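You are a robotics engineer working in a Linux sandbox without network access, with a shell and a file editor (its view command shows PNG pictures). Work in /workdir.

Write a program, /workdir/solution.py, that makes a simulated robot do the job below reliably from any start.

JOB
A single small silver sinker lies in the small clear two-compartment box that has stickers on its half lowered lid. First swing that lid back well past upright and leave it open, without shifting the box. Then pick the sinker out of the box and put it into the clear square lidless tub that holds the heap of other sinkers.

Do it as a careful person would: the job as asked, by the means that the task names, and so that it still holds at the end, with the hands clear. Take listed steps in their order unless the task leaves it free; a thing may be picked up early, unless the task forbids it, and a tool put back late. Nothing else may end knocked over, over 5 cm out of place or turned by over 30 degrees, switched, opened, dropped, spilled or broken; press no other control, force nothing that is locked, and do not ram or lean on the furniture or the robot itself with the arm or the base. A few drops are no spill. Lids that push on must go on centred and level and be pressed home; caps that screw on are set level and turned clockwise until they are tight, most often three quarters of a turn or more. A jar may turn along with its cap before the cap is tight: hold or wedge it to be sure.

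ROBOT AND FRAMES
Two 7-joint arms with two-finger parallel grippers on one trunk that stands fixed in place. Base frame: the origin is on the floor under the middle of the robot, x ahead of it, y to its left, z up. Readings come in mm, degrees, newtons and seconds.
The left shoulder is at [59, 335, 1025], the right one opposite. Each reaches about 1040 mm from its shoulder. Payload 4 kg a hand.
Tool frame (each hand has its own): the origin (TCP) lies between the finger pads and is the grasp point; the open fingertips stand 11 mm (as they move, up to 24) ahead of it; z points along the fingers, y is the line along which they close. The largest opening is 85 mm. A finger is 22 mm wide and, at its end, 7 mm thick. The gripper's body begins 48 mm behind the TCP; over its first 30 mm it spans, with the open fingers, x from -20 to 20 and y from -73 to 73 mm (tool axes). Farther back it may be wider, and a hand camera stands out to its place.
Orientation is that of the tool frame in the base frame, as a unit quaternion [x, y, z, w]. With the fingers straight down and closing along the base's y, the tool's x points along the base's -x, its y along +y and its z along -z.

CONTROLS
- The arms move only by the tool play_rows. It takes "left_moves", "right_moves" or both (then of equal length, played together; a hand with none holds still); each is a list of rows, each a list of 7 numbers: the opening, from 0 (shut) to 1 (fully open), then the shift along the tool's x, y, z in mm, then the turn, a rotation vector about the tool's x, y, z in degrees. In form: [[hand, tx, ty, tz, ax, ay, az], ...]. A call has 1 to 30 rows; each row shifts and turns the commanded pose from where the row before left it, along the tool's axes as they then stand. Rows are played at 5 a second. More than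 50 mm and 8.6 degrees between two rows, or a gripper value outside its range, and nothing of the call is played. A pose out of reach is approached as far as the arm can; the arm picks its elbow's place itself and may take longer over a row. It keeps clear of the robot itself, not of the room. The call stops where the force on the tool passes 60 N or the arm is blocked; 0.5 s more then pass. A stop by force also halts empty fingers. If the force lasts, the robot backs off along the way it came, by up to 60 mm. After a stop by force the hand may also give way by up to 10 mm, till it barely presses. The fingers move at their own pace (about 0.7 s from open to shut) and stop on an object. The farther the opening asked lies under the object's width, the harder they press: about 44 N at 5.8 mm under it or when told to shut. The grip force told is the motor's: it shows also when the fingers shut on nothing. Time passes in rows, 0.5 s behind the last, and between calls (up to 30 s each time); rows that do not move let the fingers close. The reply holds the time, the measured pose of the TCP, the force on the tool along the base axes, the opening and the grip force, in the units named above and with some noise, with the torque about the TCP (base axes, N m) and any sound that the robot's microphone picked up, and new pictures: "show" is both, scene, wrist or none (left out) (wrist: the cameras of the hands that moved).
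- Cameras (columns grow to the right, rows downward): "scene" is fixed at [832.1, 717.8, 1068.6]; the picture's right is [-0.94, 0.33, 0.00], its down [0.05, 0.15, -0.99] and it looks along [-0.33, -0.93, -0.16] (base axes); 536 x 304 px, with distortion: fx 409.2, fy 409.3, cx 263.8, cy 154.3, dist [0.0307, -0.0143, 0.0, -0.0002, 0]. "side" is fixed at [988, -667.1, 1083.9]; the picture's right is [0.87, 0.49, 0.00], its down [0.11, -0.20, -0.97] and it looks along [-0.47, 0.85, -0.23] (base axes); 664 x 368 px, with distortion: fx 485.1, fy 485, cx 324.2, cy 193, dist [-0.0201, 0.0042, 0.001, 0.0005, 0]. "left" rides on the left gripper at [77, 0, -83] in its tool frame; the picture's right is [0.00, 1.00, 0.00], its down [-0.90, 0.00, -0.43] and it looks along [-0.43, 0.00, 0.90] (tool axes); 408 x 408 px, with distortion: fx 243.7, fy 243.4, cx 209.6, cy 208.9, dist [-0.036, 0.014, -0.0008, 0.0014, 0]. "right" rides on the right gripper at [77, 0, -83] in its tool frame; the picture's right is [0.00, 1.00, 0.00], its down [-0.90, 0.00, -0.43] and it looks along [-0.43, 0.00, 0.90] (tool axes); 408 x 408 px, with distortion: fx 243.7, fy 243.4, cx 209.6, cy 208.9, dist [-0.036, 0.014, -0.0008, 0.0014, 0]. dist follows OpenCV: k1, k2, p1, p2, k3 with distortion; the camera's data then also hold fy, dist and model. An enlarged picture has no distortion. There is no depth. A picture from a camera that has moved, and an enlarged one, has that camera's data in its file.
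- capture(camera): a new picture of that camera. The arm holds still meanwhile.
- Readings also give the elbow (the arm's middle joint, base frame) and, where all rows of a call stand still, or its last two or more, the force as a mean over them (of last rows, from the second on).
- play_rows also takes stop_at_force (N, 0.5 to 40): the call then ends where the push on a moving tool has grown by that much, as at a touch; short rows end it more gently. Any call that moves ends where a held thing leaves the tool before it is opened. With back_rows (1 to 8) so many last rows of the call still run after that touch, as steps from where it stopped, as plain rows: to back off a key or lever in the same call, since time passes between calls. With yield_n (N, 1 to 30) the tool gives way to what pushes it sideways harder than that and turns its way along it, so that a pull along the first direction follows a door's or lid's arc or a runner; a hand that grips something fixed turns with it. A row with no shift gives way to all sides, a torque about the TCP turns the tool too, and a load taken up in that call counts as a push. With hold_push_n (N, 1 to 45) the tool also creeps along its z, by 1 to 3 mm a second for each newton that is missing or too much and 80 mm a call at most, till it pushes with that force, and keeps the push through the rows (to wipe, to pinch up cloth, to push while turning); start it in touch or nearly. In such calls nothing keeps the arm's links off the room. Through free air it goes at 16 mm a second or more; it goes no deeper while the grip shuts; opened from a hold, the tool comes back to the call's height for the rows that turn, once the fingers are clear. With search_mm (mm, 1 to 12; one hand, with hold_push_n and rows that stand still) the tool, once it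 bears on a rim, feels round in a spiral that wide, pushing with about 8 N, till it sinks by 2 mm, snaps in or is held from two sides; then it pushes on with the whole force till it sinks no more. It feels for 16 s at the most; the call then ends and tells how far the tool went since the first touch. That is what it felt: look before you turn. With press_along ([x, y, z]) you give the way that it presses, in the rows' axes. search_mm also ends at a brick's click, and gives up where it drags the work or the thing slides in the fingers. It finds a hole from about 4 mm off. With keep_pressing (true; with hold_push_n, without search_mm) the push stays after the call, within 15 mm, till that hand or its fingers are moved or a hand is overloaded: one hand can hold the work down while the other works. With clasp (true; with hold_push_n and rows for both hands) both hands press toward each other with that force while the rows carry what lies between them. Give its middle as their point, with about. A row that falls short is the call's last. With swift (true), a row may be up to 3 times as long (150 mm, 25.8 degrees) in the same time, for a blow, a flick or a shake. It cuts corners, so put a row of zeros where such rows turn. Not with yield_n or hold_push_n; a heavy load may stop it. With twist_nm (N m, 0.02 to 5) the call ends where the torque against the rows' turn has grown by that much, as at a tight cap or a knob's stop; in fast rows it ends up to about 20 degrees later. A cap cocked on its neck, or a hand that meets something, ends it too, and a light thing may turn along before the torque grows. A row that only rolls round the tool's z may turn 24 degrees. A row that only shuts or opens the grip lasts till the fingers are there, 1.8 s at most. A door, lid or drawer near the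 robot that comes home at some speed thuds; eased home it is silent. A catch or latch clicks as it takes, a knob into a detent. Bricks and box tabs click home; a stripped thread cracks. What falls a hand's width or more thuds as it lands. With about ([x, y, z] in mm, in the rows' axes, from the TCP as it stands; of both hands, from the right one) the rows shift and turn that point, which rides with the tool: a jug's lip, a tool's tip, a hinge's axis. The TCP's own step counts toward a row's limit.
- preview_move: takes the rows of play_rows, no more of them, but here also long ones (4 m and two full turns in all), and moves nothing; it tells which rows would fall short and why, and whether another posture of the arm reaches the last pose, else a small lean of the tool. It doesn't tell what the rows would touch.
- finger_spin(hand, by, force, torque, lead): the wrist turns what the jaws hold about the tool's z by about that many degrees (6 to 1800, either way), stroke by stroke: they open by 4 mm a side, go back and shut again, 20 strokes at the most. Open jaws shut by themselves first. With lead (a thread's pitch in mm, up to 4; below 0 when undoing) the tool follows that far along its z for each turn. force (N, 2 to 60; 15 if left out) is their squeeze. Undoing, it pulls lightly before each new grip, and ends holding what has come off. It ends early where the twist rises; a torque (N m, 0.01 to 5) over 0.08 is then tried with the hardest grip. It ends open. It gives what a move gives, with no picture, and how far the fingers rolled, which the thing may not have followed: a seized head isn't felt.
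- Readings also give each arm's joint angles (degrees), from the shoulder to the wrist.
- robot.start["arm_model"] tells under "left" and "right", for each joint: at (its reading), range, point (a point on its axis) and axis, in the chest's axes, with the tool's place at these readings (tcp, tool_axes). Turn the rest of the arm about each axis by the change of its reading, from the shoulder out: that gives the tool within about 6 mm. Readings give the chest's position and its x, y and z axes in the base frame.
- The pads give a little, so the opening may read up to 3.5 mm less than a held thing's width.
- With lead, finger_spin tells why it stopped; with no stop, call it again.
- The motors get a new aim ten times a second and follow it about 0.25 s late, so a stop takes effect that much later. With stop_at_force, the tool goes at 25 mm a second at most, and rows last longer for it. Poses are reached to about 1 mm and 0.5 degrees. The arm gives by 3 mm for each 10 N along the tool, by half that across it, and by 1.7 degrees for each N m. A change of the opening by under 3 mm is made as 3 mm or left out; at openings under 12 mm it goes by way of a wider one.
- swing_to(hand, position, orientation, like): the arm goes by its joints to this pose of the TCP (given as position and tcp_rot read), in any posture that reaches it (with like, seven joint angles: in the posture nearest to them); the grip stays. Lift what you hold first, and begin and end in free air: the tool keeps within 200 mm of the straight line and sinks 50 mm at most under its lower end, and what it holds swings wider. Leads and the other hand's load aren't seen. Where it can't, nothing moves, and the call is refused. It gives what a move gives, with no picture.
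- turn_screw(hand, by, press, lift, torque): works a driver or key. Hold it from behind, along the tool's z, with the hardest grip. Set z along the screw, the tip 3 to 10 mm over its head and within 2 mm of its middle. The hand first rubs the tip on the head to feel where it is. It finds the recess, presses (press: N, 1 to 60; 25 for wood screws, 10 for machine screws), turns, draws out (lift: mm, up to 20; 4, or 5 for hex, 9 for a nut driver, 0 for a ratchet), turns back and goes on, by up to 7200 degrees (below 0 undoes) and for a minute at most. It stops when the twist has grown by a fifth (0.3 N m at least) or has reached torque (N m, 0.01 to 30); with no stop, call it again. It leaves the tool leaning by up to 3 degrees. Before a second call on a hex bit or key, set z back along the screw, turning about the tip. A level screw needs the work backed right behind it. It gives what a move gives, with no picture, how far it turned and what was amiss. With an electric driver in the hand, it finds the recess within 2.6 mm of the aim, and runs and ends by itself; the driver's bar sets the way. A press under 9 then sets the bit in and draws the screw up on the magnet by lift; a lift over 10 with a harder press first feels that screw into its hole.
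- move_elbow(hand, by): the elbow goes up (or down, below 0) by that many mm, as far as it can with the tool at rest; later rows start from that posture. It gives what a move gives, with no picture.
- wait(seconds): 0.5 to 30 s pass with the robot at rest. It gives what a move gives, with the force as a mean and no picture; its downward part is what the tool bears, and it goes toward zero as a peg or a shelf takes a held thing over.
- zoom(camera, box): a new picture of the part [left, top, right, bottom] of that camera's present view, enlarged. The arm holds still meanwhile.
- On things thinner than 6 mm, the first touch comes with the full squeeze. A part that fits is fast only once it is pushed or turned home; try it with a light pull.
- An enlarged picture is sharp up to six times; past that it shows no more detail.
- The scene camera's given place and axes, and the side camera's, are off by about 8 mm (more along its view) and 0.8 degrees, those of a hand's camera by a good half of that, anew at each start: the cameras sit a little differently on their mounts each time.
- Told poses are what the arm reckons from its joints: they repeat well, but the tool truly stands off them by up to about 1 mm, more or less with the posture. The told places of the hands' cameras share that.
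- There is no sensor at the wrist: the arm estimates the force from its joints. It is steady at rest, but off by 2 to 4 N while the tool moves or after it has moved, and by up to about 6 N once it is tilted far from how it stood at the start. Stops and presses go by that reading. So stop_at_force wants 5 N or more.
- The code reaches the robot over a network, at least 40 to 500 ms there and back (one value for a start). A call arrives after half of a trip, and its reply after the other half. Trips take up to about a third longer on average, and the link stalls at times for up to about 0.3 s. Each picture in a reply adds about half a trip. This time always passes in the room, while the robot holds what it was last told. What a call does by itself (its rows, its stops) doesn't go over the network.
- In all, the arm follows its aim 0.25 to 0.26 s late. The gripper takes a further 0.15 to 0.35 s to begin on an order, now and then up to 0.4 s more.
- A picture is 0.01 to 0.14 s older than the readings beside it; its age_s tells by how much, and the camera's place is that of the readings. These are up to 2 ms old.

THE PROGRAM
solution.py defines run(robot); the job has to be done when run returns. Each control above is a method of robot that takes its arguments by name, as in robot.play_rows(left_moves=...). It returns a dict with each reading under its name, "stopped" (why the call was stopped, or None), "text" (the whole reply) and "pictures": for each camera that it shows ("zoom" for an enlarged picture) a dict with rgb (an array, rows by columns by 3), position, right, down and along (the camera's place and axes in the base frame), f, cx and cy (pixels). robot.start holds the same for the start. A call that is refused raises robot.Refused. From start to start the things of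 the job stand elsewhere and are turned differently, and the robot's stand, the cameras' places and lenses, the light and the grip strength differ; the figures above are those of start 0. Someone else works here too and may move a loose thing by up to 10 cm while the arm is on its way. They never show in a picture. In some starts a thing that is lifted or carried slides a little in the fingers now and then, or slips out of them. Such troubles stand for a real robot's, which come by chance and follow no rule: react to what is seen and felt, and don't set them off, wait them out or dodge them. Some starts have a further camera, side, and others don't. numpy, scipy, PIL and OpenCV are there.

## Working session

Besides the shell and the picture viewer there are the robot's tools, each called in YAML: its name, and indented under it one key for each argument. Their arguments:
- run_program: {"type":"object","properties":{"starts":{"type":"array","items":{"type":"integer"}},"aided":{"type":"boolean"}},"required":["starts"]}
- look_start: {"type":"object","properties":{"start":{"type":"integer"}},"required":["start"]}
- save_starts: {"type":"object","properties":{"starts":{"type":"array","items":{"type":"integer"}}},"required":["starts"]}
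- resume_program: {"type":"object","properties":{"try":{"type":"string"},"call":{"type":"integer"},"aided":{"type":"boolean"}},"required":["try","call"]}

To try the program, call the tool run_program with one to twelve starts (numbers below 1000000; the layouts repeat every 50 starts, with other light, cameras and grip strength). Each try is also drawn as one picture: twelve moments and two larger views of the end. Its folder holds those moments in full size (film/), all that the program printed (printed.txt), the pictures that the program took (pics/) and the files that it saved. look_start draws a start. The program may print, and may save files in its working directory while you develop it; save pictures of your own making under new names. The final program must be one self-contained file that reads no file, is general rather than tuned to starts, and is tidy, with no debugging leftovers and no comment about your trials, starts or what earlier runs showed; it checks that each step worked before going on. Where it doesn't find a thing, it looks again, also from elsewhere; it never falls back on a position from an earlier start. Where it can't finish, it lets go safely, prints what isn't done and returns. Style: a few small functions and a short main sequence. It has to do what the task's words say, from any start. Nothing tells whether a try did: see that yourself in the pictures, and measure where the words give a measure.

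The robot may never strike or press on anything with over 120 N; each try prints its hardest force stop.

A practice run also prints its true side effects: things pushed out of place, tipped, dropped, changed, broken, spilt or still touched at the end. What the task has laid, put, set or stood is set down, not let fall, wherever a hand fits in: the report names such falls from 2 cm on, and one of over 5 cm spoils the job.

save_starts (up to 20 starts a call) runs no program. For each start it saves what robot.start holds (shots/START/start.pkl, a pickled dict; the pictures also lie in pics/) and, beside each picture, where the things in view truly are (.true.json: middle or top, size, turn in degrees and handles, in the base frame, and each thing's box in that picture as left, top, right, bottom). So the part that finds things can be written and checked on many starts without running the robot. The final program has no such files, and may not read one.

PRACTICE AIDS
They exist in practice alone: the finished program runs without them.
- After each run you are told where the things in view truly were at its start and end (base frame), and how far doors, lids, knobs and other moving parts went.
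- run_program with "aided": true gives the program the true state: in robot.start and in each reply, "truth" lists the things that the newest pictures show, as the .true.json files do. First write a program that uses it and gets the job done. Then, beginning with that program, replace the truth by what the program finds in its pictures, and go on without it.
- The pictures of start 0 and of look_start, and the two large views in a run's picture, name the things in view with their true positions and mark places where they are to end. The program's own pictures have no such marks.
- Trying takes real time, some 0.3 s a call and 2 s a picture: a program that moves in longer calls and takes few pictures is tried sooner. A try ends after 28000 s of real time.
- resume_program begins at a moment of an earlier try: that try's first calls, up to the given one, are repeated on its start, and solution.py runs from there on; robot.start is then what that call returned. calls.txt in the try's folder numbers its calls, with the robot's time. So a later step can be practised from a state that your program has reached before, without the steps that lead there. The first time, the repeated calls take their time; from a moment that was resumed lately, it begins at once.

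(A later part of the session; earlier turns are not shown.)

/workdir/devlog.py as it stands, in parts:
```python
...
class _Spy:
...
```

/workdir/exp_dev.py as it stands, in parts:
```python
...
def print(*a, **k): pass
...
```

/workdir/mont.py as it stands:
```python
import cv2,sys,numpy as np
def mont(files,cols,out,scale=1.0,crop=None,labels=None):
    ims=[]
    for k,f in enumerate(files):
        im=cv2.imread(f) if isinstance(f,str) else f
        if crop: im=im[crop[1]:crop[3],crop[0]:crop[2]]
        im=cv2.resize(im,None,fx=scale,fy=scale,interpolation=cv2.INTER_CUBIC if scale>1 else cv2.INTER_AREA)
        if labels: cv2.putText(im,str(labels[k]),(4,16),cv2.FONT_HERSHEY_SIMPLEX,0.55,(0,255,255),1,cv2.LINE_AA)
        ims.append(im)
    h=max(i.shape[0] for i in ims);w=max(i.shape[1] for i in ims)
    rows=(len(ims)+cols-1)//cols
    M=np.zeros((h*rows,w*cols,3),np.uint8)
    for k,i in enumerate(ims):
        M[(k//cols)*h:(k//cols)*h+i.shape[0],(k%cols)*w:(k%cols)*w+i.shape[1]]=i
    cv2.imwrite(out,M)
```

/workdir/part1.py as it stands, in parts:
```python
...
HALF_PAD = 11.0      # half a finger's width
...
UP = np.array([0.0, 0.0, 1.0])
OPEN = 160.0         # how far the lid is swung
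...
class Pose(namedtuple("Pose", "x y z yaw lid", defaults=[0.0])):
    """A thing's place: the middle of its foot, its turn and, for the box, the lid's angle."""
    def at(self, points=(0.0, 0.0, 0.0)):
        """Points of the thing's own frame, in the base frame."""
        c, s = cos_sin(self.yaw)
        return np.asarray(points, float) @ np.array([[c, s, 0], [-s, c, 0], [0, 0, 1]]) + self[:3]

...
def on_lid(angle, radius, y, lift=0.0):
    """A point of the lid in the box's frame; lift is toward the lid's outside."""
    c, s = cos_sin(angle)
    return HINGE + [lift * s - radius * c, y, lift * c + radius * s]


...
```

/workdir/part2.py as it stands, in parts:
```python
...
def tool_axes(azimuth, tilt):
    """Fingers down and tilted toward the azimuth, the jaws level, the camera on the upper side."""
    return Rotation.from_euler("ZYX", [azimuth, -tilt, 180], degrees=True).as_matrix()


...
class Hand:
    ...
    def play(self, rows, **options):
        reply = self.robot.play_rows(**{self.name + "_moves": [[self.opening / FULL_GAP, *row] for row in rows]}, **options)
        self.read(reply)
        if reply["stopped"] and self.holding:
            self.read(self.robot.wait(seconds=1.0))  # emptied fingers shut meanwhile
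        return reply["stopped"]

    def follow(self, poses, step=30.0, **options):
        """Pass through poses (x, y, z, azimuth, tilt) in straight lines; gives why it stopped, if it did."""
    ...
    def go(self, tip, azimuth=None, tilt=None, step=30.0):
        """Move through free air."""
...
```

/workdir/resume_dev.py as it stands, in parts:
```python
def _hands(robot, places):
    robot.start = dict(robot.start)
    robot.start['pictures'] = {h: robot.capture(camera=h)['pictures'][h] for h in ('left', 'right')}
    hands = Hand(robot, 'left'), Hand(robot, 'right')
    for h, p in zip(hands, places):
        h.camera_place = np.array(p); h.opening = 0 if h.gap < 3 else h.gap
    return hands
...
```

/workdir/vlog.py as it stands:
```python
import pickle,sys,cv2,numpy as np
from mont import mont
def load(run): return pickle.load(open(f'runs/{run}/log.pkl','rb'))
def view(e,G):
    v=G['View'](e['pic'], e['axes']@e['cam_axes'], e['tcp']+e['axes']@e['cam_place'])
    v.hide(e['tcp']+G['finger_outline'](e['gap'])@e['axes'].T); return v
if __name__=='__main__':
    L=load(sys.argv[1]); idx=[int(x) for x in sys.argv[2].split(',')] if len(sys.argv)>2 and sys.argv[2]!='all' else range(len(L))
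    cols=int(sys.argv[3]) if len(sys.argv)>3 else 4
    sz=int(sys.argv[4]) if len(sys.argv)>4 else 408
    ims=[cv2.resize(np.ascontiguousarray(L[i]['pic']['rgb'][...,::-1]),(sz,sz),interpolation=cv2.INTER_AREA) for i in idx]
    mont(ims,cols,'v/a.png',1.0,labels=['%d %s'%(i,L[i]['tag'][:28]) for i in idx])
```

```bash
cd /workdir && python vlog.py 021_start161 2,3,4,5,7,8,9,10,13,14,18,22 4 400
```

```text
(no output)
```

View /workdir/v/a.png

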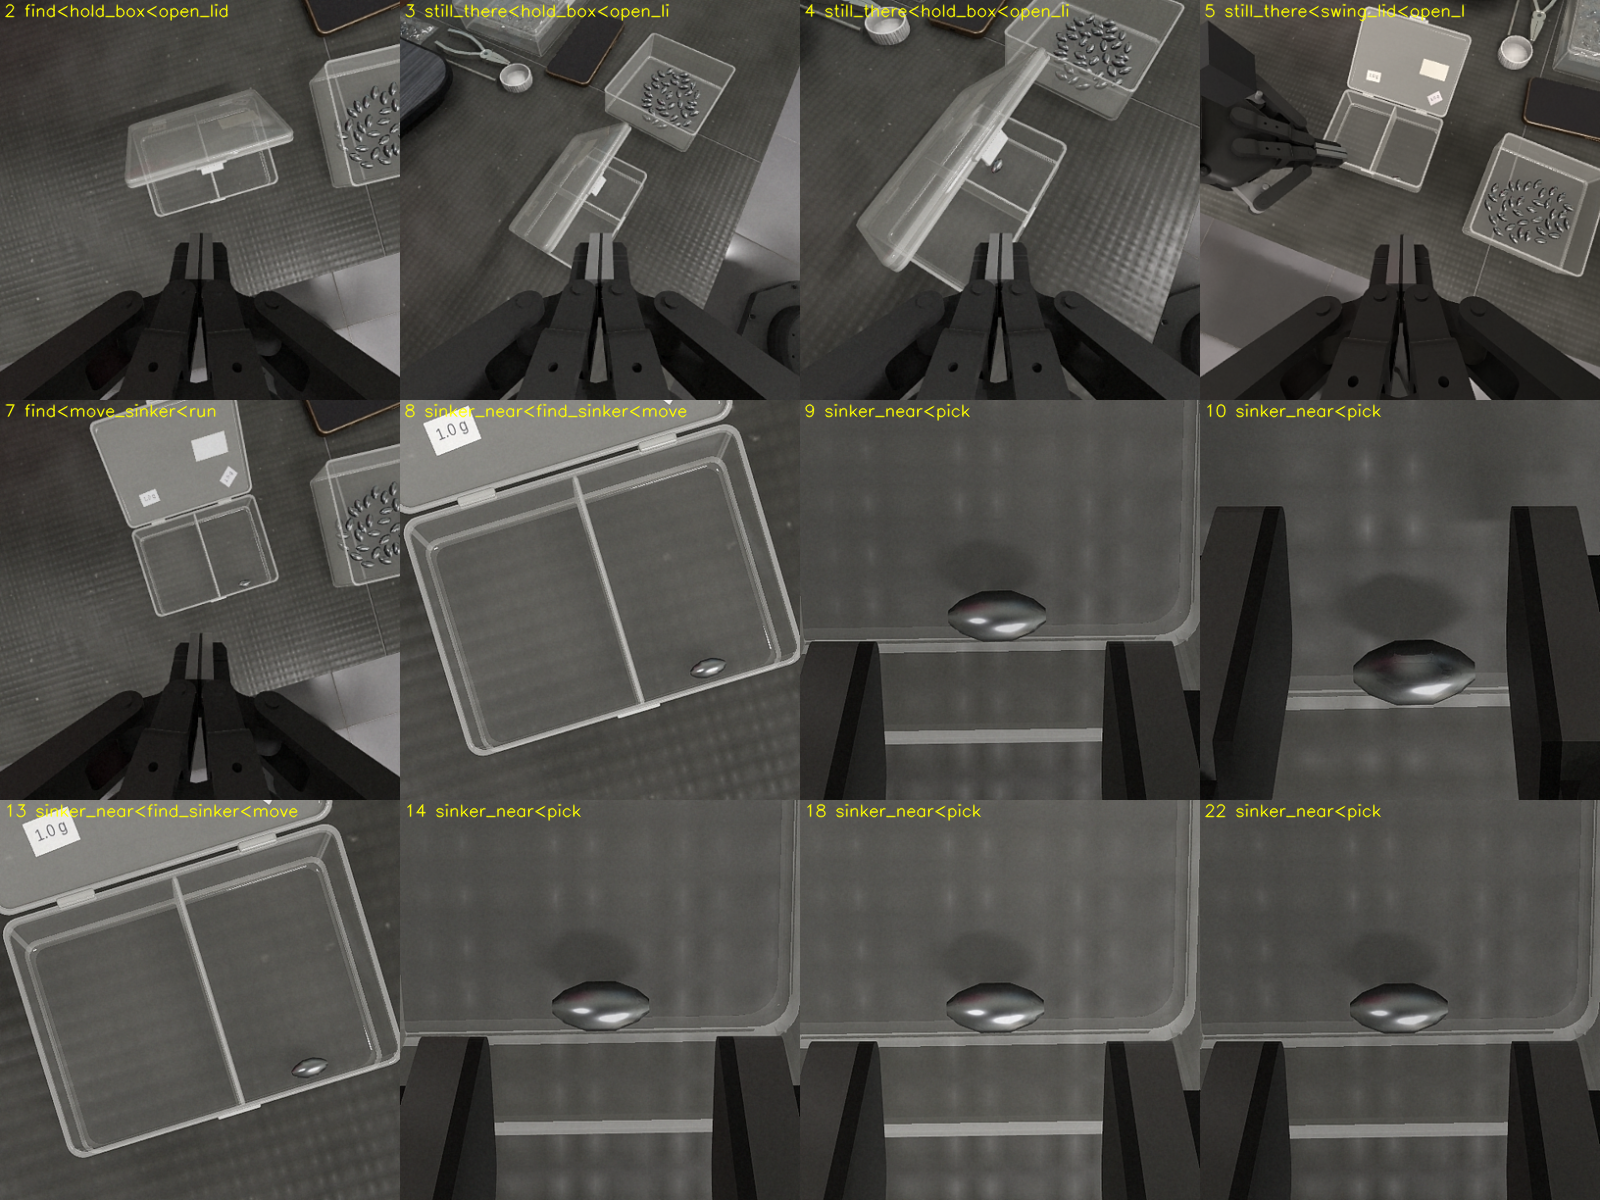

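```bash
cd /workdir && ls runs/021_start161 runs/021_start161/film | head -40; sed -n '1,40p' runs/021_start161/calls.txt | cut -c1-220
```

```text
runs/021_start161:
calls.txt
film
film.png
log.pkl
pics
printed.txt
solution.py

runs/021_start161/film:
00_0s.png
01_40s.png
02_57s.png
03_79s.png
04_99s.png
05_116s.png
06_141s.png
07_167s.png
08_196s.png
09_230s.png
10_276s.png
11_323s.png
1 12.8 s swing_to
2 14.1 s wait
3 14.4 s capture
4 31.2 s swing_to
5 32.6 s wait
6 32.9 s capture
7 39.9 s play_rows
8 42.1 s play_rows
9 45.5 s play_rows
10 46.9 s wait
11 47.2 s capture
12 51.9 s play_rows
13 53.2 s wait
14 53.6 s capture
15 56.0 s play_rows
16 57.3 s wait
17 57.7 s capture
18 61.3 s play_rows
19 62.4 s play_rows
20 64.4 s play_rows
21 68.5 s play_rows
22 70.2 s play_rows
23 79.5 s play_rows
24 80.5 s play_rows
25 82.0 s play_rows
26 84.4 s play_rows
27 85.8 s wait
28 86.1 s capture
29 88.7 s play_rows
30 92.7 s play_rows
31 94.5 s play_rows
32 97.6 s play_rows
33 98.9 s wait
34 99.2 s capture
35 102.4 s play_rows
36 103.8 s wait
37 104.2 s capture
38 108.0 s play_rows
39 109.3 s wait
40 109.7 s zoom
```

View /workdir/runs/021_start161/film.png

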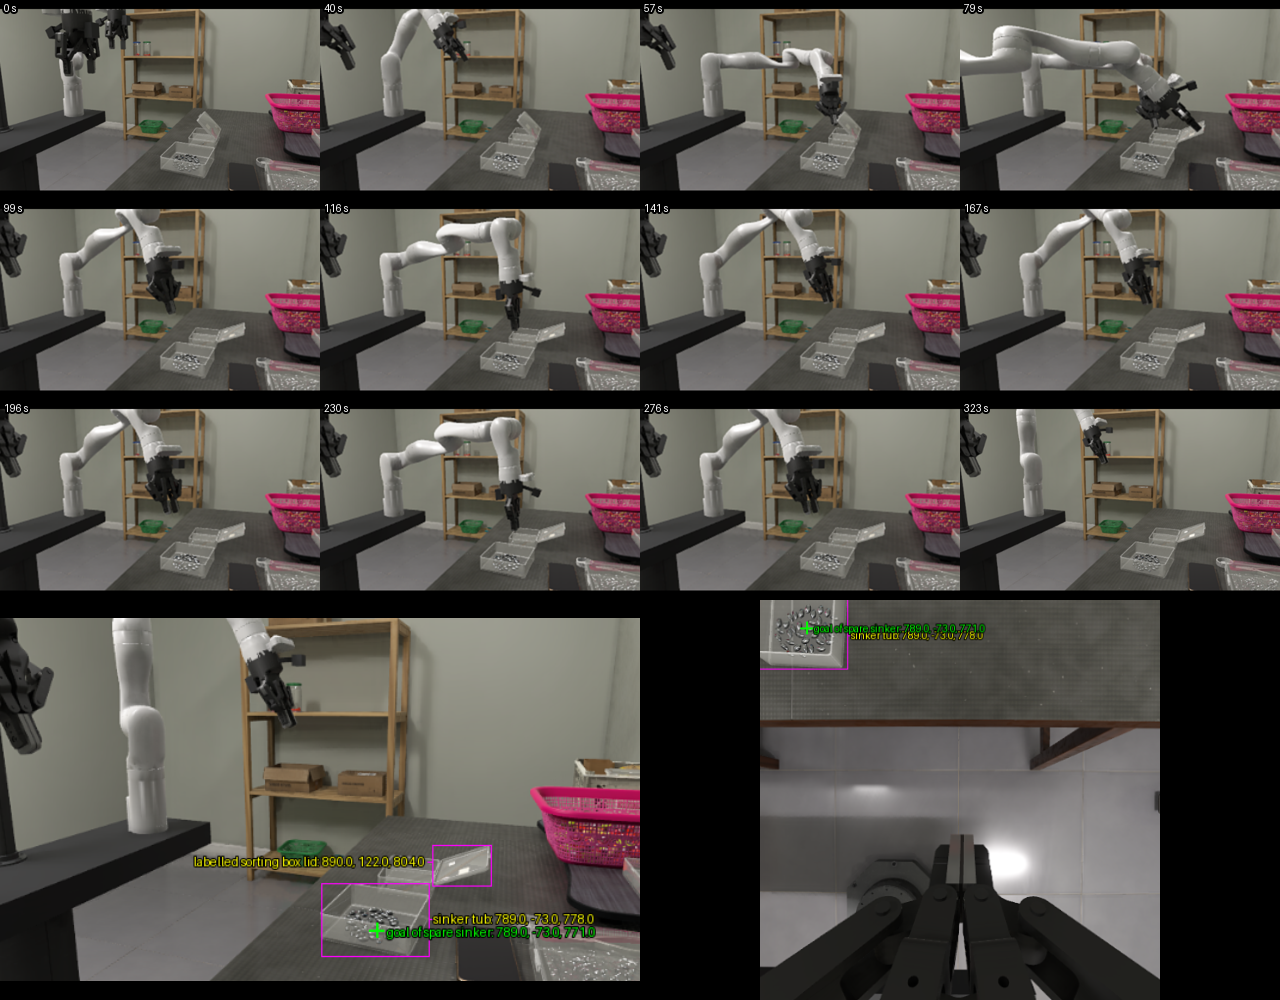

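```bash
cd /workdir && cat > probe.py <<'EOF'
def run(robot):
    print({k: robot.start[k] for k in robot.start if 'force' in k or 'position' in k})
    for rep in range(2):
        for cam in ('left', 'right'):
            r = robot.capture(camera=cam)
            for t in r.get('truth', []):
                if t['name'] in ('spare sinker', 'labelled sorting box', 'labelled sorting box lid'):
                    print(cam, {k: v for k, v in t.items() if k not in ('box', 'size', 'handles')})
        robot.wait(seconds=2)
EOF
cp probe.py solution.py
```

```text
(no output)
```

resume_program:
  try: "021_start161"
  call: 19
  aided: true

```text
start 161: the program ran to its end; ended at 70 s after 6 calls; force stops 0; side effects: box left is still touched; picture: runs/022_start161/film.png
truly, at the start (base frame, mm): labelled sorting box lid middle [817.0, 120.0, 826.0], turned to 44.9 degrees (shut 0.0, open 182.0); spare sinker middle [800.0, 87.0, 767.0], turned -90.0 degrees; sinker tub middle [789.0, -73.0, 778.0], turned -3.0 degrees; sinker middle [745.0, -67.0, 767.0], turned -126.0 degrees; sinker middle [754.0, -82.0, 767.0], turned 179.0 degrees; sinker middle [765.0, -112.0, 767.0], turned -78.0 degrees; sinker middle [765.0, -96.0, 767.0], turned 64.0 degrees; sinker middle [746.0, -48.0, 767.0], turned -115.0 degrees; sinker middle [756.0, -59.0, 767.0], turned -43.0 degrees; sinker middle [777.0, -115.0, 767.0], turned -129.0 degrees; sinker middle [776.0, -102.0, 767.0], turned 26.0 degrees; sinker middle [767.0, -73.0, 767.0], turned -61.0 degrees; sinker middle [784.0, -123.0, 767.0], turned 26.0 degrees; sinker middle [776.0, -88.0, 767.0], turned 118.0 degrees; sinker middle [758.0, -37.0, 767.0], turned -130.0 degrees; sinker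 middle [765.0, -47.0, 767.0], turned -107.0 degrees
truly, at the end (base frame, mm): labelled sorting box lid middle [817.0, 120.0, 826.0], turned to 44.8 degrees (shut 0.0, open 182.0); spare sinker middle [801.0, 87.0, 767.0], turned -90.0 degrees; sinker tub middle [789.0, -73.0, 778.0], turned -3.0 degrees; labelled sorting box middle [800.0, 120.0, 775.0], turned -90.0 degrees; sinker middle [773.0, -27.0, 767.0], turned 36.0 degrees; sinker middle [784.0, -29.0, 767.0], turned 67.0 degrees; sinker middle [797.0, -29.0, 767.0], turned -14.0 degrees; sinker middle [758.0, -37.0, 767.0], turned -130.0 degrees; sinker middle [794.0, -40.0, 767.0], turned 147.0 degrees; sinker middle [765.0, -47.0, 767.0], turned -107.0 degrees; sinker middle [746.0, -48.0, 767.0], turned -115.0 degrees; sinker middle [780.0, -46.0, 767.0], turned 9.0 degrees; sinker middle [806.0, -47.0, 767.0], turned -150.0 degrees; sinker middle [787.0, -53.0, 767.0], turned -166.0 degrees; sinker middle [756.0, -59.0, 767.0], turned -43.0 degrees; sinker middle [810.0, -55.0, 767.0], turned -170.0 degrees
truly, parts that move: labelled sorting box lid turns from 0 (shut) to 182 (open) degrees: 44.9 at the start, 44.8 to 44.9 on the way, 44.8 at the end
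{'left_position': [752.6, 163.3, 815.6], 'left_contact_force': [1.3, 1.6, 4.2], 'left_grip_force': 14.0, 'right_position': [469.1, -334.9, 1046.6], 'right_contact_force': [0.1, -1.6, 1.2], 'right_grip_force': 0.1, 'chest position': [0.1, 0.0, 1024.7]}
left {'name': 'labelled sorting box lid', 'centre': [817.0, 120.0, 826.0], 'moves': 'turns', 'axis': [0.0, 1.0, 0.0], 'pivot': [846.0, 120.0, 790.0], 'now': 44.9, 'shut_open': [0.0, 182.0]}
left {'name': 'spare sinker', 'centre': [801.0, 87.0, 767.0], 'yaw': -90.0, 'tilt': 1, 'foot_top_z': [763.0, 771.0]}
left {'name': 'labelled sorting box', 'centre': [800.0, 120.0, 775.0], 'yaw': -90.0, 'tilt': 0, 'foot_top_z': [760.0, 790.0]}
right {'name': 'labelled sorting box lid', 'centre': [817.0, 120.0, 826.0], 'moves': 'turns', 'axis': [0.0, 1.0, 0.0], 'pivot': [846.0, 120.0, 790.0], 'now': 44.9, 'shut_open': [0.0, 182.0]}
right {'name': 'spare sinker', 'centre': [801.0, 87.0, 767.0], 'yaw': -90.0, 'tilt': 1, 'foot_top_z': [763.0, 771.0]}
right {'name': 'labelled sorting box', 'centre': [800.0, 120.0, 775.0], 'yaw': -90.0, 'tilt': 0, 'foot_top_z': [760.0, 790.0]}
left {'name': 'labelled sorting box lid', 'centre': [817.0, 120.0, 826.0], 'moves': 'turns', 'axis': [0.0, 1.0, 0.0], 'pivot': [846.0, 120.0, 790.0], 'now': 44.9, 'shut_open': [0.0, 182.0]}
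left {'name': 'spare sinker', 'centre': [801.0, 87.0, 767.0], 'yaw': -90.0, 'tilt': 1, 'foot_top_z': [763.0, 771.0]}
left {'name': 'labelled sorting box', 'centre': [800.0, 120.0, 775.0], 'yaw': -90.0, 'tilt': 0, 'foot_top_z': [760.0, 790.0]}
right {'name': 'labelled sorting box lid', 'centre': [817.0, 120.0, 826.0], 'moves': 'turns', 'axis': [0.0, 1.0, 0.0], 'pivot': [846.0, 120.0, 790.0], 'now': 44.9, 'shut_open': [0.0, 182.0]}
right {'name': 'spare sinker', 'centre': [801.0, 87.0, 767.0], 'yaw': -90.0, 'tilt': 1, 'foot_top_z': [763.0, 771.0]}
right {'name': 'labelled sorting box', 'centre': [800.0, 120.0, 775.0], 'yaw': -90.0, 'tilt': 0, 'foot_top_z': [760.0, 790.0]}
```

resume_program:
  try: "021_start161"
  call: 23
  aided: true

```text
start 161: the program ran to its end; ended at 87 s after 6 calls; force stops 0; side effects: box left is still touched; picture: runs/023_start161/film.png
truly, at the start (base frame, mm): labelled sorting box lid middle [817.0, 120.0, 826.0], turned to 44.9 degrees (shut 0.0, open 182.0); spare sinker middle [800.0, 87.0, 767.0], turned -90.0 degrees; sinker tub middle [789.0, -73.0, 778.0], turned -3.0 degrees; sinker middle [745.0, -67.0, 767.0], turned -126.0 degrees; sinker middle [754.0, -82.0, 767.0], turned 179.0 degrees; sinker middle [765.0, -112.0, 767.0], turned -78.0 degrees; sinker middle [765.0, -96.0, 767.0], turned 64.0 degrees; sinker middle [746.0, -48.0, 767.0], turned -115.0 degrees; sinker middle [756.0, -59.0, 767.0], turned -43.0 degrees; sinker middle [777.0, -115.0, 767.0], turned -129.0 degrees; sinker middle [776.0, -102.0, 767.0], turned 26.0 degrees; sinker middle [767.0, -73.0, 767.0], turned -61.0 degrees; sinker middle [784.0, -123.0, 767.0], turned 26.0 degrees; sinker middle [776.0, -88.0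, 767.0], turned 118.0 degrees; sinker middle [758.0, -37.0, 767.0], turned -130.0 degrees; sinker middle [765.0, -47.0, 767.0], turned -107.0 degrees
truly, at the end (base frame, mm): labelled sorting box lid middle [890.0, 122.0, 808.0], turned to 151.0 degrees (shut 0.0, open 182.0); spare sinker middle [765.0, 88.0, 767.0], turned -89.0 degrees; sinker tub middle [789.0, -73.0, 778.0], turned -3.0 degrees; labelled sorting box middle [801.0, 120.0, 775.0], turned -89.0 degrees; white bottle cap middle [990.0, 0.0, 766.0], turned -90.0 degrees; sinker middle [797.0, -29.0, 767.0], turned -14.0 degrees; sinker middle [806.0, -47.0, 767.0], turned -150.0 degrees; sinker middle [784.0, -29.0, 767.0], turned 67.0 degrees; sinker middle [794.0, -40.0, 767.0], turned 147.0 degrees; sinker middle [810.0, -55.0, 767.0], turned -170.0 degrees; sinker middle [773.0, -27.0, 767.0], turned 36.0 degrees; sinker middle [812.0, -66.0, 767.0], turned 162.0 degrees; sinker middle [787.0, -53.0, 767.0], turned -166.0 degrees; sinker middle [780.0, -46.0, 767.0], turned 9.0 degrees; sinker middle [820.0, -77.0, 767.0], turned -21.0 degrees; sinker middle [791.0, -62.0, 767.0], turned -18.0 degrees
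truly, parts that move: labelled sorting box lid turns from 0 (shut) to 182 (open) degrees: 44.9 at the start, 44.8 to 151 on the way, 151 at the end
{'left_position': [753.3, 163.4, 815.6], 'left_contact_force': [2.6, 0.8, 3.4], 'left_grip_force': 14.0, 'right_position': [897.7, 85.7, 843.4], 'right_contact_force': [0.9, -1.6, 1.6], 'right_grip_force': 18.8, 'chest position': [0.1, 0.0, 1024.7]}
left {'name': 'labelled sorting box lid', 'centre': [890.0, 121.0, 808.0], 'moves': 'turns', 'axis': [-0.01, 1.0, 0.0], 'pivot': [847.0, 121.0, 790.0], 'now': 150.9, 'shut_open': [0.0, 182.0]}
left {'name': 'spare sinker', 'centre': [765.0, 87.0, 767.0], 'yaw': -89.0, 'tilt': 178, 'foot_top_z': [763.0, 771.0]}
left {'name': 'labelled sorting box', 'centre': [801.0, 120.0, 775.0], 'yaw': -89.0, 'tilt': 0, 'foot_top_z': [760.0, 790.0]}
right {'name': 'labelled sorting box lid', 'centre': [890.0, 122.0, 808.0], 'moves': 'turns', 'axis': [-0.01, 1.0, 0.0], 'pivot': [847.0, 121.0, 790.0], 'now': 150.9, 'shut_open': [0.0, 182.0]}
right {'name': 'spare sinker', 'centre': [765.0, 87.0, 767.0], 'yaw': -89.0, 'tilt': 178, 'foot_top_z': [763.0, 771.0]}
right {'name': 'labelled sorting box', 'centre': [801.0, 120.0, 775.0], 'yaw': -89.0, 'tilt': 0, 'foot_top_z': [760.0, 790.0]}
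left {'name': 'labelled sorting box lid', 'centre': [890.0, 122.0, 808.0], 'moves': 'turns', 'axis': [-0.01, 1.0, 0.0], 'pivot': [847.0, 121.0, 790.0], 'now': 151.0, 'shut_open': [0.0, 182.0]}
left {'name': 'spare sinker', 'centre': [765.0, 88.0, 767.0], 'yaw': -89.0, 'tilt': 178, 'foot_top_z': [763.0, 771.0]}
left {'name': 'labelled sorting box', 'centre': [801.0, 120.0, 775.0], 'yaw': -89.0, 'tilt': 0, 'foot_top_z': [760.0, 790.0]}
right {'name': 'labelled sorting box lid', 'centre': [890.0, 122.0, 808.0], 'moves': 'turns', 'axis': [-0.01, 1.0, 0.0], 'pivot': [847.0, 121.0, 790.0], 'now': 151.0, 'shut_open': [0.0, 182.0]}
right {'name': 'spare sinker', 'centre': [765.0, 88.0, 767.0], 'yaw': -89.0, 'tilt': 178, 'foot_top_z': [763.0, 771.0]}
right {'name': 'labelled sorting box', 'centre': [801.0, 120.0, 775.0], 'yaw': -89.0, 'tilt': 0, 'foot_top_z': [760.0, 790.0]}
```

resume_program:
  try: "021_start161"
  call: 22
  aided: true

```text
start 161: the program ran to its end; ended at 78 s after 6 calls; force stops 0; side effects: box left is still touched; picture: runs/024_start161/film.png
truly, at the start (base frame, mm): labelled sorting box lid middle [817.0, 120.0, 826.0], turned to 44.9 degrees (shut 0.0, open 182.0); spare sinker middle [800.0, 87.0, 767.0], turned -90.0 degrees; sinker tub middle [789.0, -73.0, 778.0], turned -3.0 degrees; sinker middle [745.0, -67.0, 767.0], turned -126.0 degrees; sinker middle [754.0, -82.0, 767.0], turned 179.0 degrees; sinker middle [765.0, -112.0, 767.0], turned -78.0 degrees; sinker middle [765.0, -96.0, 767.0], turned 64.0 degrees; sinker middle [746.0, -48.0, 767.0], turned -115.0 degrees; sinker middle [756.0, -59.0, 767.0], turned -43.0 degrees; sinker middle [777.0, -115.0, 767.0], turned -129.0 degrees; sinker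 middle [776.0, -102.0, 767.0], turned 26.0 degrees; sinker middle [767.0, -73.0, 767.0], turned -61.0 degrees; sinker middle [784.0, -123.0, 767.0], turned 26.0 degrees; sinker middle [776.0, -88.0, 767.0], turned 118.0 degrees; sinker middle [758.0, -37.0, 767.0], turned -130.0 degrees; sinker middle [765.0, -47.0, 767.0], turned -107.0 degrees
truly, at the end (base frame, mm): labelled sorting box lid middle [817.0, 120.0, 826.0], turned to 44.8 degrees (shut 0.0, open 182.0); spare sinker middle [801.0, 87.0, 767.0], turned -90.0 degrees; sinker tub middle [789.0, -73.0, 778.0], turned -3.0 degrees; labelled sorting box middle [800.0, 120.0, 775.0], turned -90.0 degrees; sinker middle [773.0, -27.0, 767.0], turned 36.0 degrees; sinker middle [758.0, -37.0, 767.0], turned -130.0 degrees; sinker middle [784.0, -29.0, 767.0], turned 67.0 degrees; sinker middle [797.0, -29.0, 767.0], turned -14.0 degrees; sinker middle [746.0, -48.0, 767.0], turned -115.0 degrees; sinker middle [765.0, -47.0, 767.0], turned -107.0 degrees; sinker middle [780.0, -46.0, 767.0], turned 9.0 degrees; sinker middle [794.0, -40.0, 767.0], turned 147.0 degrees; sinker middle [756.0, -59.0, 767.0], turned -43.0 degrees; sinker middle [787.0, -53.0, 767.0], turned -166.0 degrees; sinker middle [745.0, -67.0, 767.0], turned -126.0 degrees; sinker middle [806.0, -47.0, 767.0], turned -150.0 degrees
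truly, parts that move: labelled sorting box lid turns from 0 (shut) to 182 (open) degrees: 44.9 at the start, 44.8 to 44.9 on the way, 44.8 at the end
{'left_position': [752.8, 163.3, 815.6], 'left_contact_force': [1.8, 1.2, 3.9], 'left_grip_force': 14.0, 'right_position': [729.4, 83.5, 875.4], 'right_contact_force': [0.3, -2.2, 1.0], 'right_grip_force': 18.8, 'chest position': [0.1, -0.1, 1024.7]}
left {'name': 'labelled sorting box lid', 'centre': [817.0, 120.0, 826.0], 'moves': 'turns', 'axis': [0.0, 1.0, 0.0], 'pivot': [846.0, 120.0, 790.0], 'now': 44.8, 'shut_open': [0.0, 182.0]}
left {'name': 'spare sinker', 'centre': [801.0, 87.0, 767.0], 'yaw': -90.0, 'tilt': 1, 'foot_top_z': [763.0, 771.0]}
left {'name': 'labelled sorting box', 'centre': [800.0, 120.0, 775.0], 'yaw': -90.0, 'tilt': 0, 'foot_top_z': [760.0, 790.0]}
right {'name': 'labelled sorting box lid', 'centre': [817.0, 120.0, 826.0], 'moves': 'turns', 'axis': [0.0, 1.0, 0.0], 'pivot': [846.0, 120.0, 790.0], 'now': 44.8, 'shut_open': [0.0, 182.0]}
right {'name': 'spare sinker', 'centre': [801.0, 87.0, 767.0], 'yaw': -90.0, 'tilt': 1, 'foot_top_z': [763.0, 771.0]}
right {'name': 'labelled sorting box', 'centre': [800.0, 120.0, 775.0], 'yaw': -90.0, 'tilt': 0, 'foot_top_z': [760.0, 790.0]}
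left {'name': 'labelled sorting box lid', 'centre': [817.0, 120.0, 826.0], 'moves': 'turns', 'axis': [0.0, 1.0, 0.0], 'pivot': [846.0, 120.0, 790.0], 'now': 44.8, 'shut_open': [0.0, 182.0]}
left {'name': 'spare sinker', 'centre': [801.0, 87.0, 767.0], 'yaw': -90.0, 'tilt': 1, 'foot_top_z': [763.0, 771.0]}
left {'name': 'labelled sorting box', 'centre': [800.0, 120.0, 775.0], 'yaw': -90.0, 'tilt': 0, 'foot_top_z': [760.0, 790.0]}
right {'name': 'labelled sorting box lid', 'centre': [817.0, 120.0, 826.0], 'moves': 'turns', 'axis': [0.0, 1.0, 0.0], 'pivot': [846.0, 120.0, 790.0], 'now': 44.8, 'shut_open': [0.0, 182.0]}
right {'name': 'spare sinker', 'centre': [801.0, 87.0, 767.0], 'yaw': -90.0, 'tilt': 1, 'foot_top_z': [763.0, 771.0]}
right {'name': 'labelled sorting box', 'centre': [800.0, 120.0, 775.0], 'yaw': -90.0, 'tilt': 0, 'foot_top_z': [760.0, 790.0]}
```

```bash
cd /workdir && cat resume_dev.py cont_dev.py; grep -n "keep_press\|hold_push" -r runs/*/solution.py | cut -c1-160 | awk -F: '{print $1}' | sort -u | head; cat runs/023_start161/printed.txt | head -3 | cut -c1-300
```

```text
def _hands(robot, places):
    robot.start = dict(robot.start)
    robot.start['pictures'] = {h: robot.capture(camera=h)['pictures'][h] for h in ('left', 'right')}
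    hands = Hand(robot, 'left'), Hand(robot, 'right')
    for h, p in zip(hands, places):
        h.camera_place = np.array(p); h.opening = 0 if h.gap < 3 else h.gap
    return hands
def _state(robot, tag=''):
    q = robot.wait(seconds=0.5); robot.capture(camera='right')
    print('   TR', tag, q['time'], 'L', q['left_position'], 'F', q['left_contact_force'], q['right_contact_force'], 'R', q['right_position'], np.array(q['left_joint angles']), 'elb', q['left_elbow'], q['right_elbow'], _tr())

def run(robot):
    robot = _Spy(robot)
    hands = _hands(robot, PLACES); hand = hands[WHICH]
    try:
        hand.rise(850)
        move_sinker(hand, hands[1 - WHICH], BOX0, TUB0); check_end(hand, BOX0); print('Done')
    except Failed as e: print('Not done', e)
    finally: _pk.dump(_LOG, open('log.pkl', 'wb'))
    withdraw(hand)
    print(' ' * 3000)
{'left_position': [753.3, 163.4, 815.6], 'left_contact_force': [2.6, 0.8, 3.4], 'left_grip_force': 14.0, 'right_position': [897.7, 85.7, 843.4], 'right_contact_force': [0.9, -1.6, 1.6], 'right_grip_force': 18.8, 'chest position': [0.1, 0.0, 1024.7]}
left {'name': 'labelled sorting box lid', 'centre': [890.0, 121.0, 808.0], 'moves': 'turns', 'axis': [-0.01, 1.0, 0.0], 'pivot': [847.0, 121.0, 790.0], 'now': 150.9, 'shut_open': [0.0, 182.0]}
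left {'name': 'spare sinker', 'centre': [765.0, 87.0, 767.0], 'yaw': -89.0, 'tilt': 178, 'foot_top_z': [763.0, 771.0]}
```

```bash
cd /workdir && cat > arc_dev.py <<'EOF'
def _st(robot, tag):
    q = robot.wait(seconds=0.5); robot.capture(camera='left')
    b = _T.get('box', {}); s = _T.get('sinker', {})
    print('  ', tag, 'L', q['left_position'], 'FL', q['left_contact_force'], 'FR', q['right_contact_force'], 'lid', _T.get('lid', {}).get('now'), _T.get('lid', {}).get('pivot'), 'box', b.get('centre'), b.get('yaw'), b.get('tilt'), 'sk', s.get('centre'))
def run(robot):
    robot = _Spy(robot)
    hands = _hands(robot, [[77.2, 2.4, -85.9], [75.7, 2.1, -82.1]]); holder, hand = hands
    box = Pose(800.5, 120.4, 761.1, 0.3, 45)
    azimuth, tilt = hand.azimuth, hand.tilt
    corners = np.array([(x, y, 0) for x in (-HALF_PAD, HALF_PAD) for y in (-7, 7)]) @ tool_axes(azimuth, tilt).T
    def under(angle, radius, lift):
        spot, outside = (box.at(on_lid(angle, radius, hand.side * 30, h)) for h in (lift, lift + 1))
        return np.r_[spot - (corners @ (outside - spot)).max() * (outside - spot), azimuth, tilt]
    _st(robot, 'start')
    PRE(robot, holder)
    arc = [under(box.lid, 74, -12)] + [under(a, 74, 4) for a in np.arange(box.lid, OPEN + 1, 4)]
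    for i in range(0, len(arc), CH):
        hand.follow(arc[i:i + CH], stop_at_force=15); _st(robot, i)
PRE = lambda robot, holder: None
CH = 2
EOF
cat part1.py part2.py devlog.py resume_dev.py arc_dev.py > solution.py
```

```text
(no output)
```

resume_program:
  try: "021_start161"
  call: 22
  aided: true

```text
start 161: the program ran to its end; ended at 121 s after 49 calls; force stops 0; side effects: box left is still touched; picture: runs/025_start161/film.png
truly, at the start (base frame, mm): labelled sorting box lid middle [817.0, 120.0, 826.0], turned to 44.9 degrees (shut 0.0, open 182.0); spare sinker middle [800.0, 87.0, 767.0], turned -90.0 degrees; sinker tub middle [789.0, -73.0, 778.0], turned -3.0 degrees; sinker middle [745.0, -67.0, 767.0], turned -126.0 degrees; sinker middle [754.0, -82.0, 767.0], turned 179.0 degrees; sinker middle [765.0, -112.0, 767.0], turned -78.0 degrees; sinker middle [765.0, -96.0, 767.0], turned 64.0 degrees; sinker middle [746.0, -48.0, 767.0], turned -115.0 degrees; sinker middle [756.0, -59.0, 767.0], turned -43.0 degrees; sinker middle [777.0, -115.0, 767.0], turned -129.0 degrees; sinker middle [776.0, -102.0, 767.0], turned 26.0 degrees; sinker middle [767.0, -73.0, 767.0], turned -61.0 degrees; sinker middle [784.0, -123.0, 767.0], turned 26.0 degrees; sinker middle [776.0, -88.0, 767.0], turned 118.0 degrees; sinker middle [758.0, -37.0, 767.0], turned -130.0 degrees; sinker middle [765.0, -47.0, 767.0], turned -107.0 degrees
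truly, at the end (base frame, mm): labelled sorting box lid middle [891.0, 122.0, 804.0], turned to 155.9 degrees (shut 0.0, open 182.0); spare sinker middle [802.0, 88.0, 767.0], turned -89.0 degrees; sinker tub middle [789.0, -73.0, 778.0], turned -3.0 degrees; labelled sorting box middle [801.0, 120.0, 775.0], turned -89.0 degrees; white bottle cap middle [990.0, 0.0, 766.0], turned -90.0 degrees; sinker middle [797.0, -29.0, 767.0], turned -14.0 degrees; sinker middle [806.0, -47.0, 767.0], turned -150.0 degrees; sinker middle [784.0, -29.0, 767.0], turned 67.0 degrees; sinker middle [794.0, -40.0, 767.0], turned 147.0 degrees; sinker middle [810.0, -55.0, 767.0], turned -170.0 degrees; sinker middle [773.0, -27.0, 767.0], turned 36.0 degrees; sinker middle [812.0, -66.0, 767.0], turned 162.0 degrees; sinker middle [787.0, -53.0, 767.0], turned -166.0 degrees; sinker middle [780.0, -46.0, 767.0], turned 9.0 degrees; sinker middle [820.0, -77.0, 767.0], turned -21.0 degrees; sinker middle [791.0, -62.0, 767.0], turned -18.0 degrees
truly, parts that move: labelled sorting box lid turns from 0 (shut) to 182 (open) degrees: 44.9 at the start, 44.8 to 155.9 on the way, 155.9 at the end
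L [1.9, 1.3, 4.2] FR [1.7, -2.0, 0.8] lid 44.8 [846.0, 120.0, 790.0] box [800.0, 120.0, 775.0] -90.0 0 sk [801.0, 87.0, 767.0]
   0 L [752.9, 163.4, 815.6] FL [1.9, 1.2, 4.1] FR [1.1, -2.1, 1.7] lid 49.3 [846.0, 120.0, 790.0] box [800.0, 120.0, 775.0] -90.0 0 sk [801.0, 87.0, 767.0]
   2 L [752.9, 163.4, 815.6] FL [2.0, 1.2, 4.3] FR [0.7, -3.2, 1.2] lid 55.0 [846.0, 120.0, 790.0] box [800.0, 120.0, 775.0] -90.0 0 sk [801.0, 87.0, 767.0]
   4 L [752.9, 163.4, 815.6] FL [2.0, 1.2, 4.0] FR [2.0, -2.4, 0.3] lid 62.6 [846.0, 120.0, 790.0] box [800.0, 120.0, 775.0] -90.0 0 sk [801.0, 87.0, 767.0]
   6 L [752.9, 163.4, 815.6] FL [1.8, 1.3, 4.1] FR [1.5, -1.6, 0.6] lid 69.8 [846.0, 120.0, 790.0] box [800.0, 120.0, 775.0] -90.0 0 sk [801.0, 87.0, 767.0]
   8 L [752.9, 163.4, 815.6] FL [1.9, 1.3, 4.2] FR [0.6, -1.7, 0.4] lid 76.9 [846.0, 120.0, 790.0] box [800.0, 120.0, 775.0] -90.0 0 sk [801.0, 87.0, 767.0]
   10 L [752.9, 163.4, 815.6] FL [1.9, 1.4, 4.2] FR [0.6, -1.7, 0.6] lid 85.3 [846.0, 120.0, 790.0] box [800.0, 120.0, 775.0] -90.0 0 sk [801.0, 87.0, 767.0]
   12 L [752.9, 163.4, 815.6] FL [1.8, 1.3, 4.1] FR [0.4, -2.1, 2.2] lid 93.4 [846.0, 120.0, 790.0] box [800.0, 120.0, 775.0] -90.0 0 sk [801.0, 87.0, 767.0]
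   14 L [753.0, 163.4, 815.6] FL [1.9, 1.2, 4.2] FR [0.9, -1.1, 0.3] lid 101.2 [846.0, 120.0, 790.0] box [800.0, 120.0, 775.0] -90.0 0 sk [801.0, 87.0, 767.0]
   16 L [753.0, 163.4, 815.6] FL [2.2, 1.2, 4.2] FR [0.7, -2.2, 0.9] lid 109.0 [846.0, 120.0, 790.0] box [800.0, 120.0, 775.0] -90.0 0 sk [801.0, 87.0, 767.0]
   18 L [753.0, 163.4, 815.6] FL [2.2, 1.3, 4.2] FR [1.4, -2.1, 0.4] lid 116.8 [847.0, 120.0, 790.0] box [801.0, 120.0, 775.0] -90.0 0 sk [802.0, 88.0, 767.0]
   20 L [753.0, 163.5, 815.6] FL [2.2, 1.3, 4.1] FR [0.7, -2.4, 1.2] lid 124.4 [847.0, 121.0, 790.0] box [801.0, 120.0, 775.0] -89.0 0 sk [802.0, 88.0, 767.0]
   22 L [753.0, 163.5, 815.6] FL [1.8, 1.5, 4.0] FR [1.2, -2.0, 1.5] lid 132.2 [847.0, 121.0, 790.0] box [801.0, 120.0, 775.0] -89.0 0 sk [802.0, 88.0, 767.0]
   24 L [753.0, 163.5, 815.6] FL [1.7, 1.4, 3.9] FR [0.6, -2.3, 0.6] lid 139.3 [847.0, 121.0, 790.0] box [801.0, 120.0, 775.0] -89.0 0 sk [802.0, 88.0, 767.0]
   26 L [753.0, 163.4, 815.6] FL [1.6, 1.6, 3.8] FR [1.3, -2.3, 2.1] lid 148.5 [847.0, 121.0, 790.0] box [801.0, 120.0, 775.0] -89.0 0 sk [802.0, 88.0, 767.0]
   28 L [752.9, 163.4, 815.6] FL [1.6, 1.5, 3.9] FR [1.1, -3.0, 1.1] lid 155.9 [847.0, 121.0, 790.0] box [801.0, 120.0, 775.0] -89.0 0 sk [802.0, 88.0, 767.0]
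```

```bash
cd /workdir && (cat part1.py part2.py devlog.py resume_dev.py arc_dev.py; echo "CH = 10") > solution.py
```

```text
(no output)
```

resume_program:
  try: "021_start161"
  call: 22
  aided: true

```text
start 161: the program ran to its end; ended at 90 s after 13 calls; force stops 0; side effects: box left is still touched; picture: runs/026_start161/film.png
truly, at the start (base frame, mm): labelled sorting box lid middle [817.0, 120.0, 826.0], turned to 44.9 degrees (shut 0.0, open 182.0); spare sinker middle [800.0, 87.0, 767.0], turned -90.0 degrees; sinker tub middle [789.0, -73.0, 778.0], turned -3.0 degrees; sinker middle [745.0, -67.0, 767.0], turned -126.0 degrees; sinker middle [754.0, -82.0, 767.0], turned 179.0 degrees; sinker middle [765.0, -112.0, 767.0], turned -78.0 degrees; sinker middle [765.0, -96.0, 767.0], turned 64.0 degrees; sinker middle [746.0, -48.0, 767.0], turned -115.0 degrees; sinker middle [756.0, -59.0, 767.0], turned -43.0 degrees; sinker middle [777.0, -115.0, 767.0], turned -129.0 degrees; sinker middle [776.0, -102.0, 767.0], turned 26.0 degrees; sinker middle [767.0, -73.0, 767.0], turned -61.0 degrees; sinker middle [784.0, -123.0, 767.0], turned 26.0 degrees; sinker middle [776.0, -88.0, 767.0], turned 118.0 degrees; sinker middle [758.0, -37.0, 767.0], turned -130.0 degrees; sinker middle [765.0, -47.0, 767.0], turned -107.0 degrees
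truly, at the end (base frame, mm): labelled sorting box lid middle [891.0, 122.0, 805.0], turned to 155.4 degrees (shut 0.0, open 182.0); spare sinker middle [802.0, 88.0, 767.0], turned -89.0 degrees; sinker tub middle [789.0, -73.0, 778.0], turned -3.0 degrees; labelled sorting box middle [801.0, 121.0, 775.0], turned -89.0 degrees; white bottle cap middle [990.0, 0.0, 766.0], turned -90.0 degrees; sinker middle [797.0, -29.0, 767.0], turned -14.0 degrees; sinker middle [806.0, -47.0, 767.0], turned -150.0 degrees; sinker middle [784.0, -29.0, 767.0], turned 67.0 degrees; sinker middle [794.0, -40.0, 767.0], turned 147.0 degrees; sinker middle [810.0, -55.0, 767.0], turned -170.0 degrees; sinker middle [773.0, -27.0, 767.0], turned 36.0 degrees; sinker middle [812.0, -66.0, 767.0], turned 162.0 degrees; sinker middle [787.0, -53.0, 767.0], turned -166.0 degrees; sinker middle [780.0, -46.0, 767.0], turned 9.0 degrees; sinker middle [820.0, -77.0, 767.0], turned -21.0 degrees; sinker middle [791.0, -62.0, 767.0], turned -18.0 degrees
truly, parts that move: labelled sorting box lid turns from 0 (shut) to 182 (open) degrees: 44.9 at the start, 44.8 to 155.4 on the way, 155.4 at the end
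   start L [752.9, 163.4, 815.6] FL [1.9, 1.3, 4.2] FR [1.7, -2.0, 0.8] lid 44.8 [846.0, 120.0, 790.0] box [800.0, 120.0, 775.0] -90.0 0 sk [801.0, 87.0, 767.0]
   0 L [752.9, 163.4, 815.6] FL [2.1, 1.3, 4.2] FR [0.1, -2.3, 1.3] lid 78.2 [846.0, 120.0, 790.0] box [800.0, 120.0, 775.0] -90.0 0 sk [801.0, 87.0, 767.0]
   10 L [753.0, 163.4, 815.6] FL [2.2, 1.3, 4.1] FR [1.7, -3.0, 0.3] lid 116.8 [846.0, 120.0, 790.0] box [800.0, 120.0, 775.0] -90.0 0 sk [801.0, 87.0, 767.0]
   20 L [753.1, 163.5, 815.6] FL [2.3, 0.0, 3.6] FR [1.2, -2.0, 0.1] lid 155.4 [847.0, 121.0, 790.0] box [801.0, 121.0, 775.0] -89.0 0 sk [802.0, 88.0, 767.0]
```

```bash
cd /workdir && (cat part1.py part2.py devlog.py resume_dev.py arc_dev.py; echo "CH = 100") > solution.py; sed -n '23p' runs/021_start161/calls.txt; ls runs/021_start161/pics | head -30
```

```text
23 79.5 s play_rows
000_left.json
000_left.png
000_right.json
000_right.png
000_scene.json
000_scene.png
000_side.json
000_side.png
004_left.json
004_left.png
008_right.json
008_right.png
015_left.json
015_left.png
019_left.json
019_left.png
023_left.json
023_left.png
038_right.json
038_right.png
046_left.json
046_left.png
049_left.json
049_left.png
053_zoom.json
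053_zoom.png
058_zoom.json
058_zoom.png
062_zoom.json
062_zoom.png
```

resume_program:
  try: "021_start161"
  call: 22
  aided: true

```text
start 161: the program ran to its end; ended at 85 s after 8 calls; force stops 0; side effects: box left is still touched; picture: runs/027_start161/film.png
truly, at the start (base frame, mm): labelled sorting box lid middle [817.0, 120.0, 826.0], turned to 44.9 degrees (shut 0.0, open 182.0); spare sinker middle [800.0, 87.0, 767.0], turned -90.0 degrees; sinker tub middle [789.0, -73.0, 778.0], turned -3.0 degrees; sinker middle [745.0, -67.0, 767.0], turned -126.0 degrees; sinker middle [754.0, -82.0, 767.0], turned 179.0 degrees; sinker middle [765.0, -112.0, 767.0], turned -78.0 degrees; sinker middle [765.0, -96.0, 767.0], turned 64.0 degrees; sinker middle [746.0, -48.0, 767.0], turned -115.0 degrees; sinker middle [756.0, -59.0, 767.0], turned -43.0 degrees; sinker middle [777.0, -115.0, 767.0], turned -129.0 degrees; sinker middle [776.0, -102.0, 767.0], turned 26.0 degrees; sinker middle [767.0, -73.0, 767.0], turned -61.0 degrees; sinker middle [784.0, -123.0, 767.0], turned 26.0 degrees; sinker middle [776.0, -88.0, 767.0], turned 118.0 degrees; sinker middle [758.0, -37.0, 767.0], turned -130.0 degrees; sinker middle [765.0, -47.0, 767.0], turned -107.0 degrees
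truly, at the end (base frame, mm): labelled sorting box lid middle [891.0, 122.0, 805.0], turned to 155.2 degrees (shut 0.0, open 182.0); spare sinker middle [802.0, 88.0, 767.0], turned -89.0 degrees; sinker tub middle [789.0, -73.0, 778.0], turned -3.0 degrees; labelled sorting box middle [801.0, 120.0, 775.0], turned -89.0 degrees; white bottle cap middle [990.0, 0.0, 766.0], turned -90.0 degrees; sinker middle [797.0, -29.0, 767.0], turned -14.0 degrees; sinker middle [806.0, -47.0, 767.0], turned -150.0 degrees; sinker middle [784.0, -29.0, 767.0], turned 67.0 degrees; sinker middle [794.0, -40.0, 767.0], turned 147.0 degrees; sinker middle [810.0, -55.0, 767.0], turned -170.0 degrees; sinker middle [773.0, -27.0, 767.0], turned 36.0 degrees; sinker middle [812.0, -66.0, 767.0], turned 162.0 degrees; sinker middle [787.0, -53.0, 767.0], turned -166.0 degrees; sinker middle [780.0, -46.0, 767.0], turned 9.0 degrees; sinker middle [820.0, -77.0, 767.0], turned -21.0 degrees; sinker middle [791.0, -62.0, 767.0], turned -18.0 degrees
truly, parts that move: labelled sorting box lid turns from 0 (shut) to 182 (open) degrees: 44.9 at the start, 44.8 to 155.2 on the way, 155.2 at the end
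   start L [752.9, 163.4, 815.6] FL [1.9, 1.3, 4.2] FR [1.7, -2.0, 0.8] lid 44.8 [846.0, 120.0, 790.0] box [800.0, 120.0, 775.0] -90.0 0 sk [801.0, 87.0, 767.0]
   0 L [753.1, 163.5, 815.6] FL [2.1, 1.4, 4.2] FR [1.0, -2.9, 1.4] lid 155.2 [847.0, 121.0, 790.0] box [801.0, 120.0, 775.0] -89.0 0 sk [802.0, 88.0, 767.0]
```

```bash
cd /workdir && cat > press_dev.py <<'EOF'
def run(robot):
    robot = _Spy(robot)
    hands = _hands(robot, [[77.2, 2.4, -85.9], [75.7, 2.1, -82.1]]); holder, hand = hands
    _st(robot, 'touch')
    down = (holder.axes.T @ -UP)
    for i in range(3):
        holder.play([[*(2 * down), 0, 0, 0]]); _st(robot, 'down %d' % (2 * i + 2))
    holder.play([[*(-6 * down), 0, 0, 0]]); _st(robot, 'back')
    r = robot.play_rows(left_moves=[[0] * 7] * 8, hold_push_n=10, keep_pressing=True, press_along=down.tolist()); print(r['text'][:600])
    _st(robot, 'kept'); robot.wait(seconds=3); _st(robot, 'kept')
    hand.go(hand.tip + [0, 0, 10]); _st(robot, 'other moved')
EOF
cat part1.py part2.py devlog.py resume_dev.py arc_dev.py press_dev.py > solution.py
```

```text
(no output)
```

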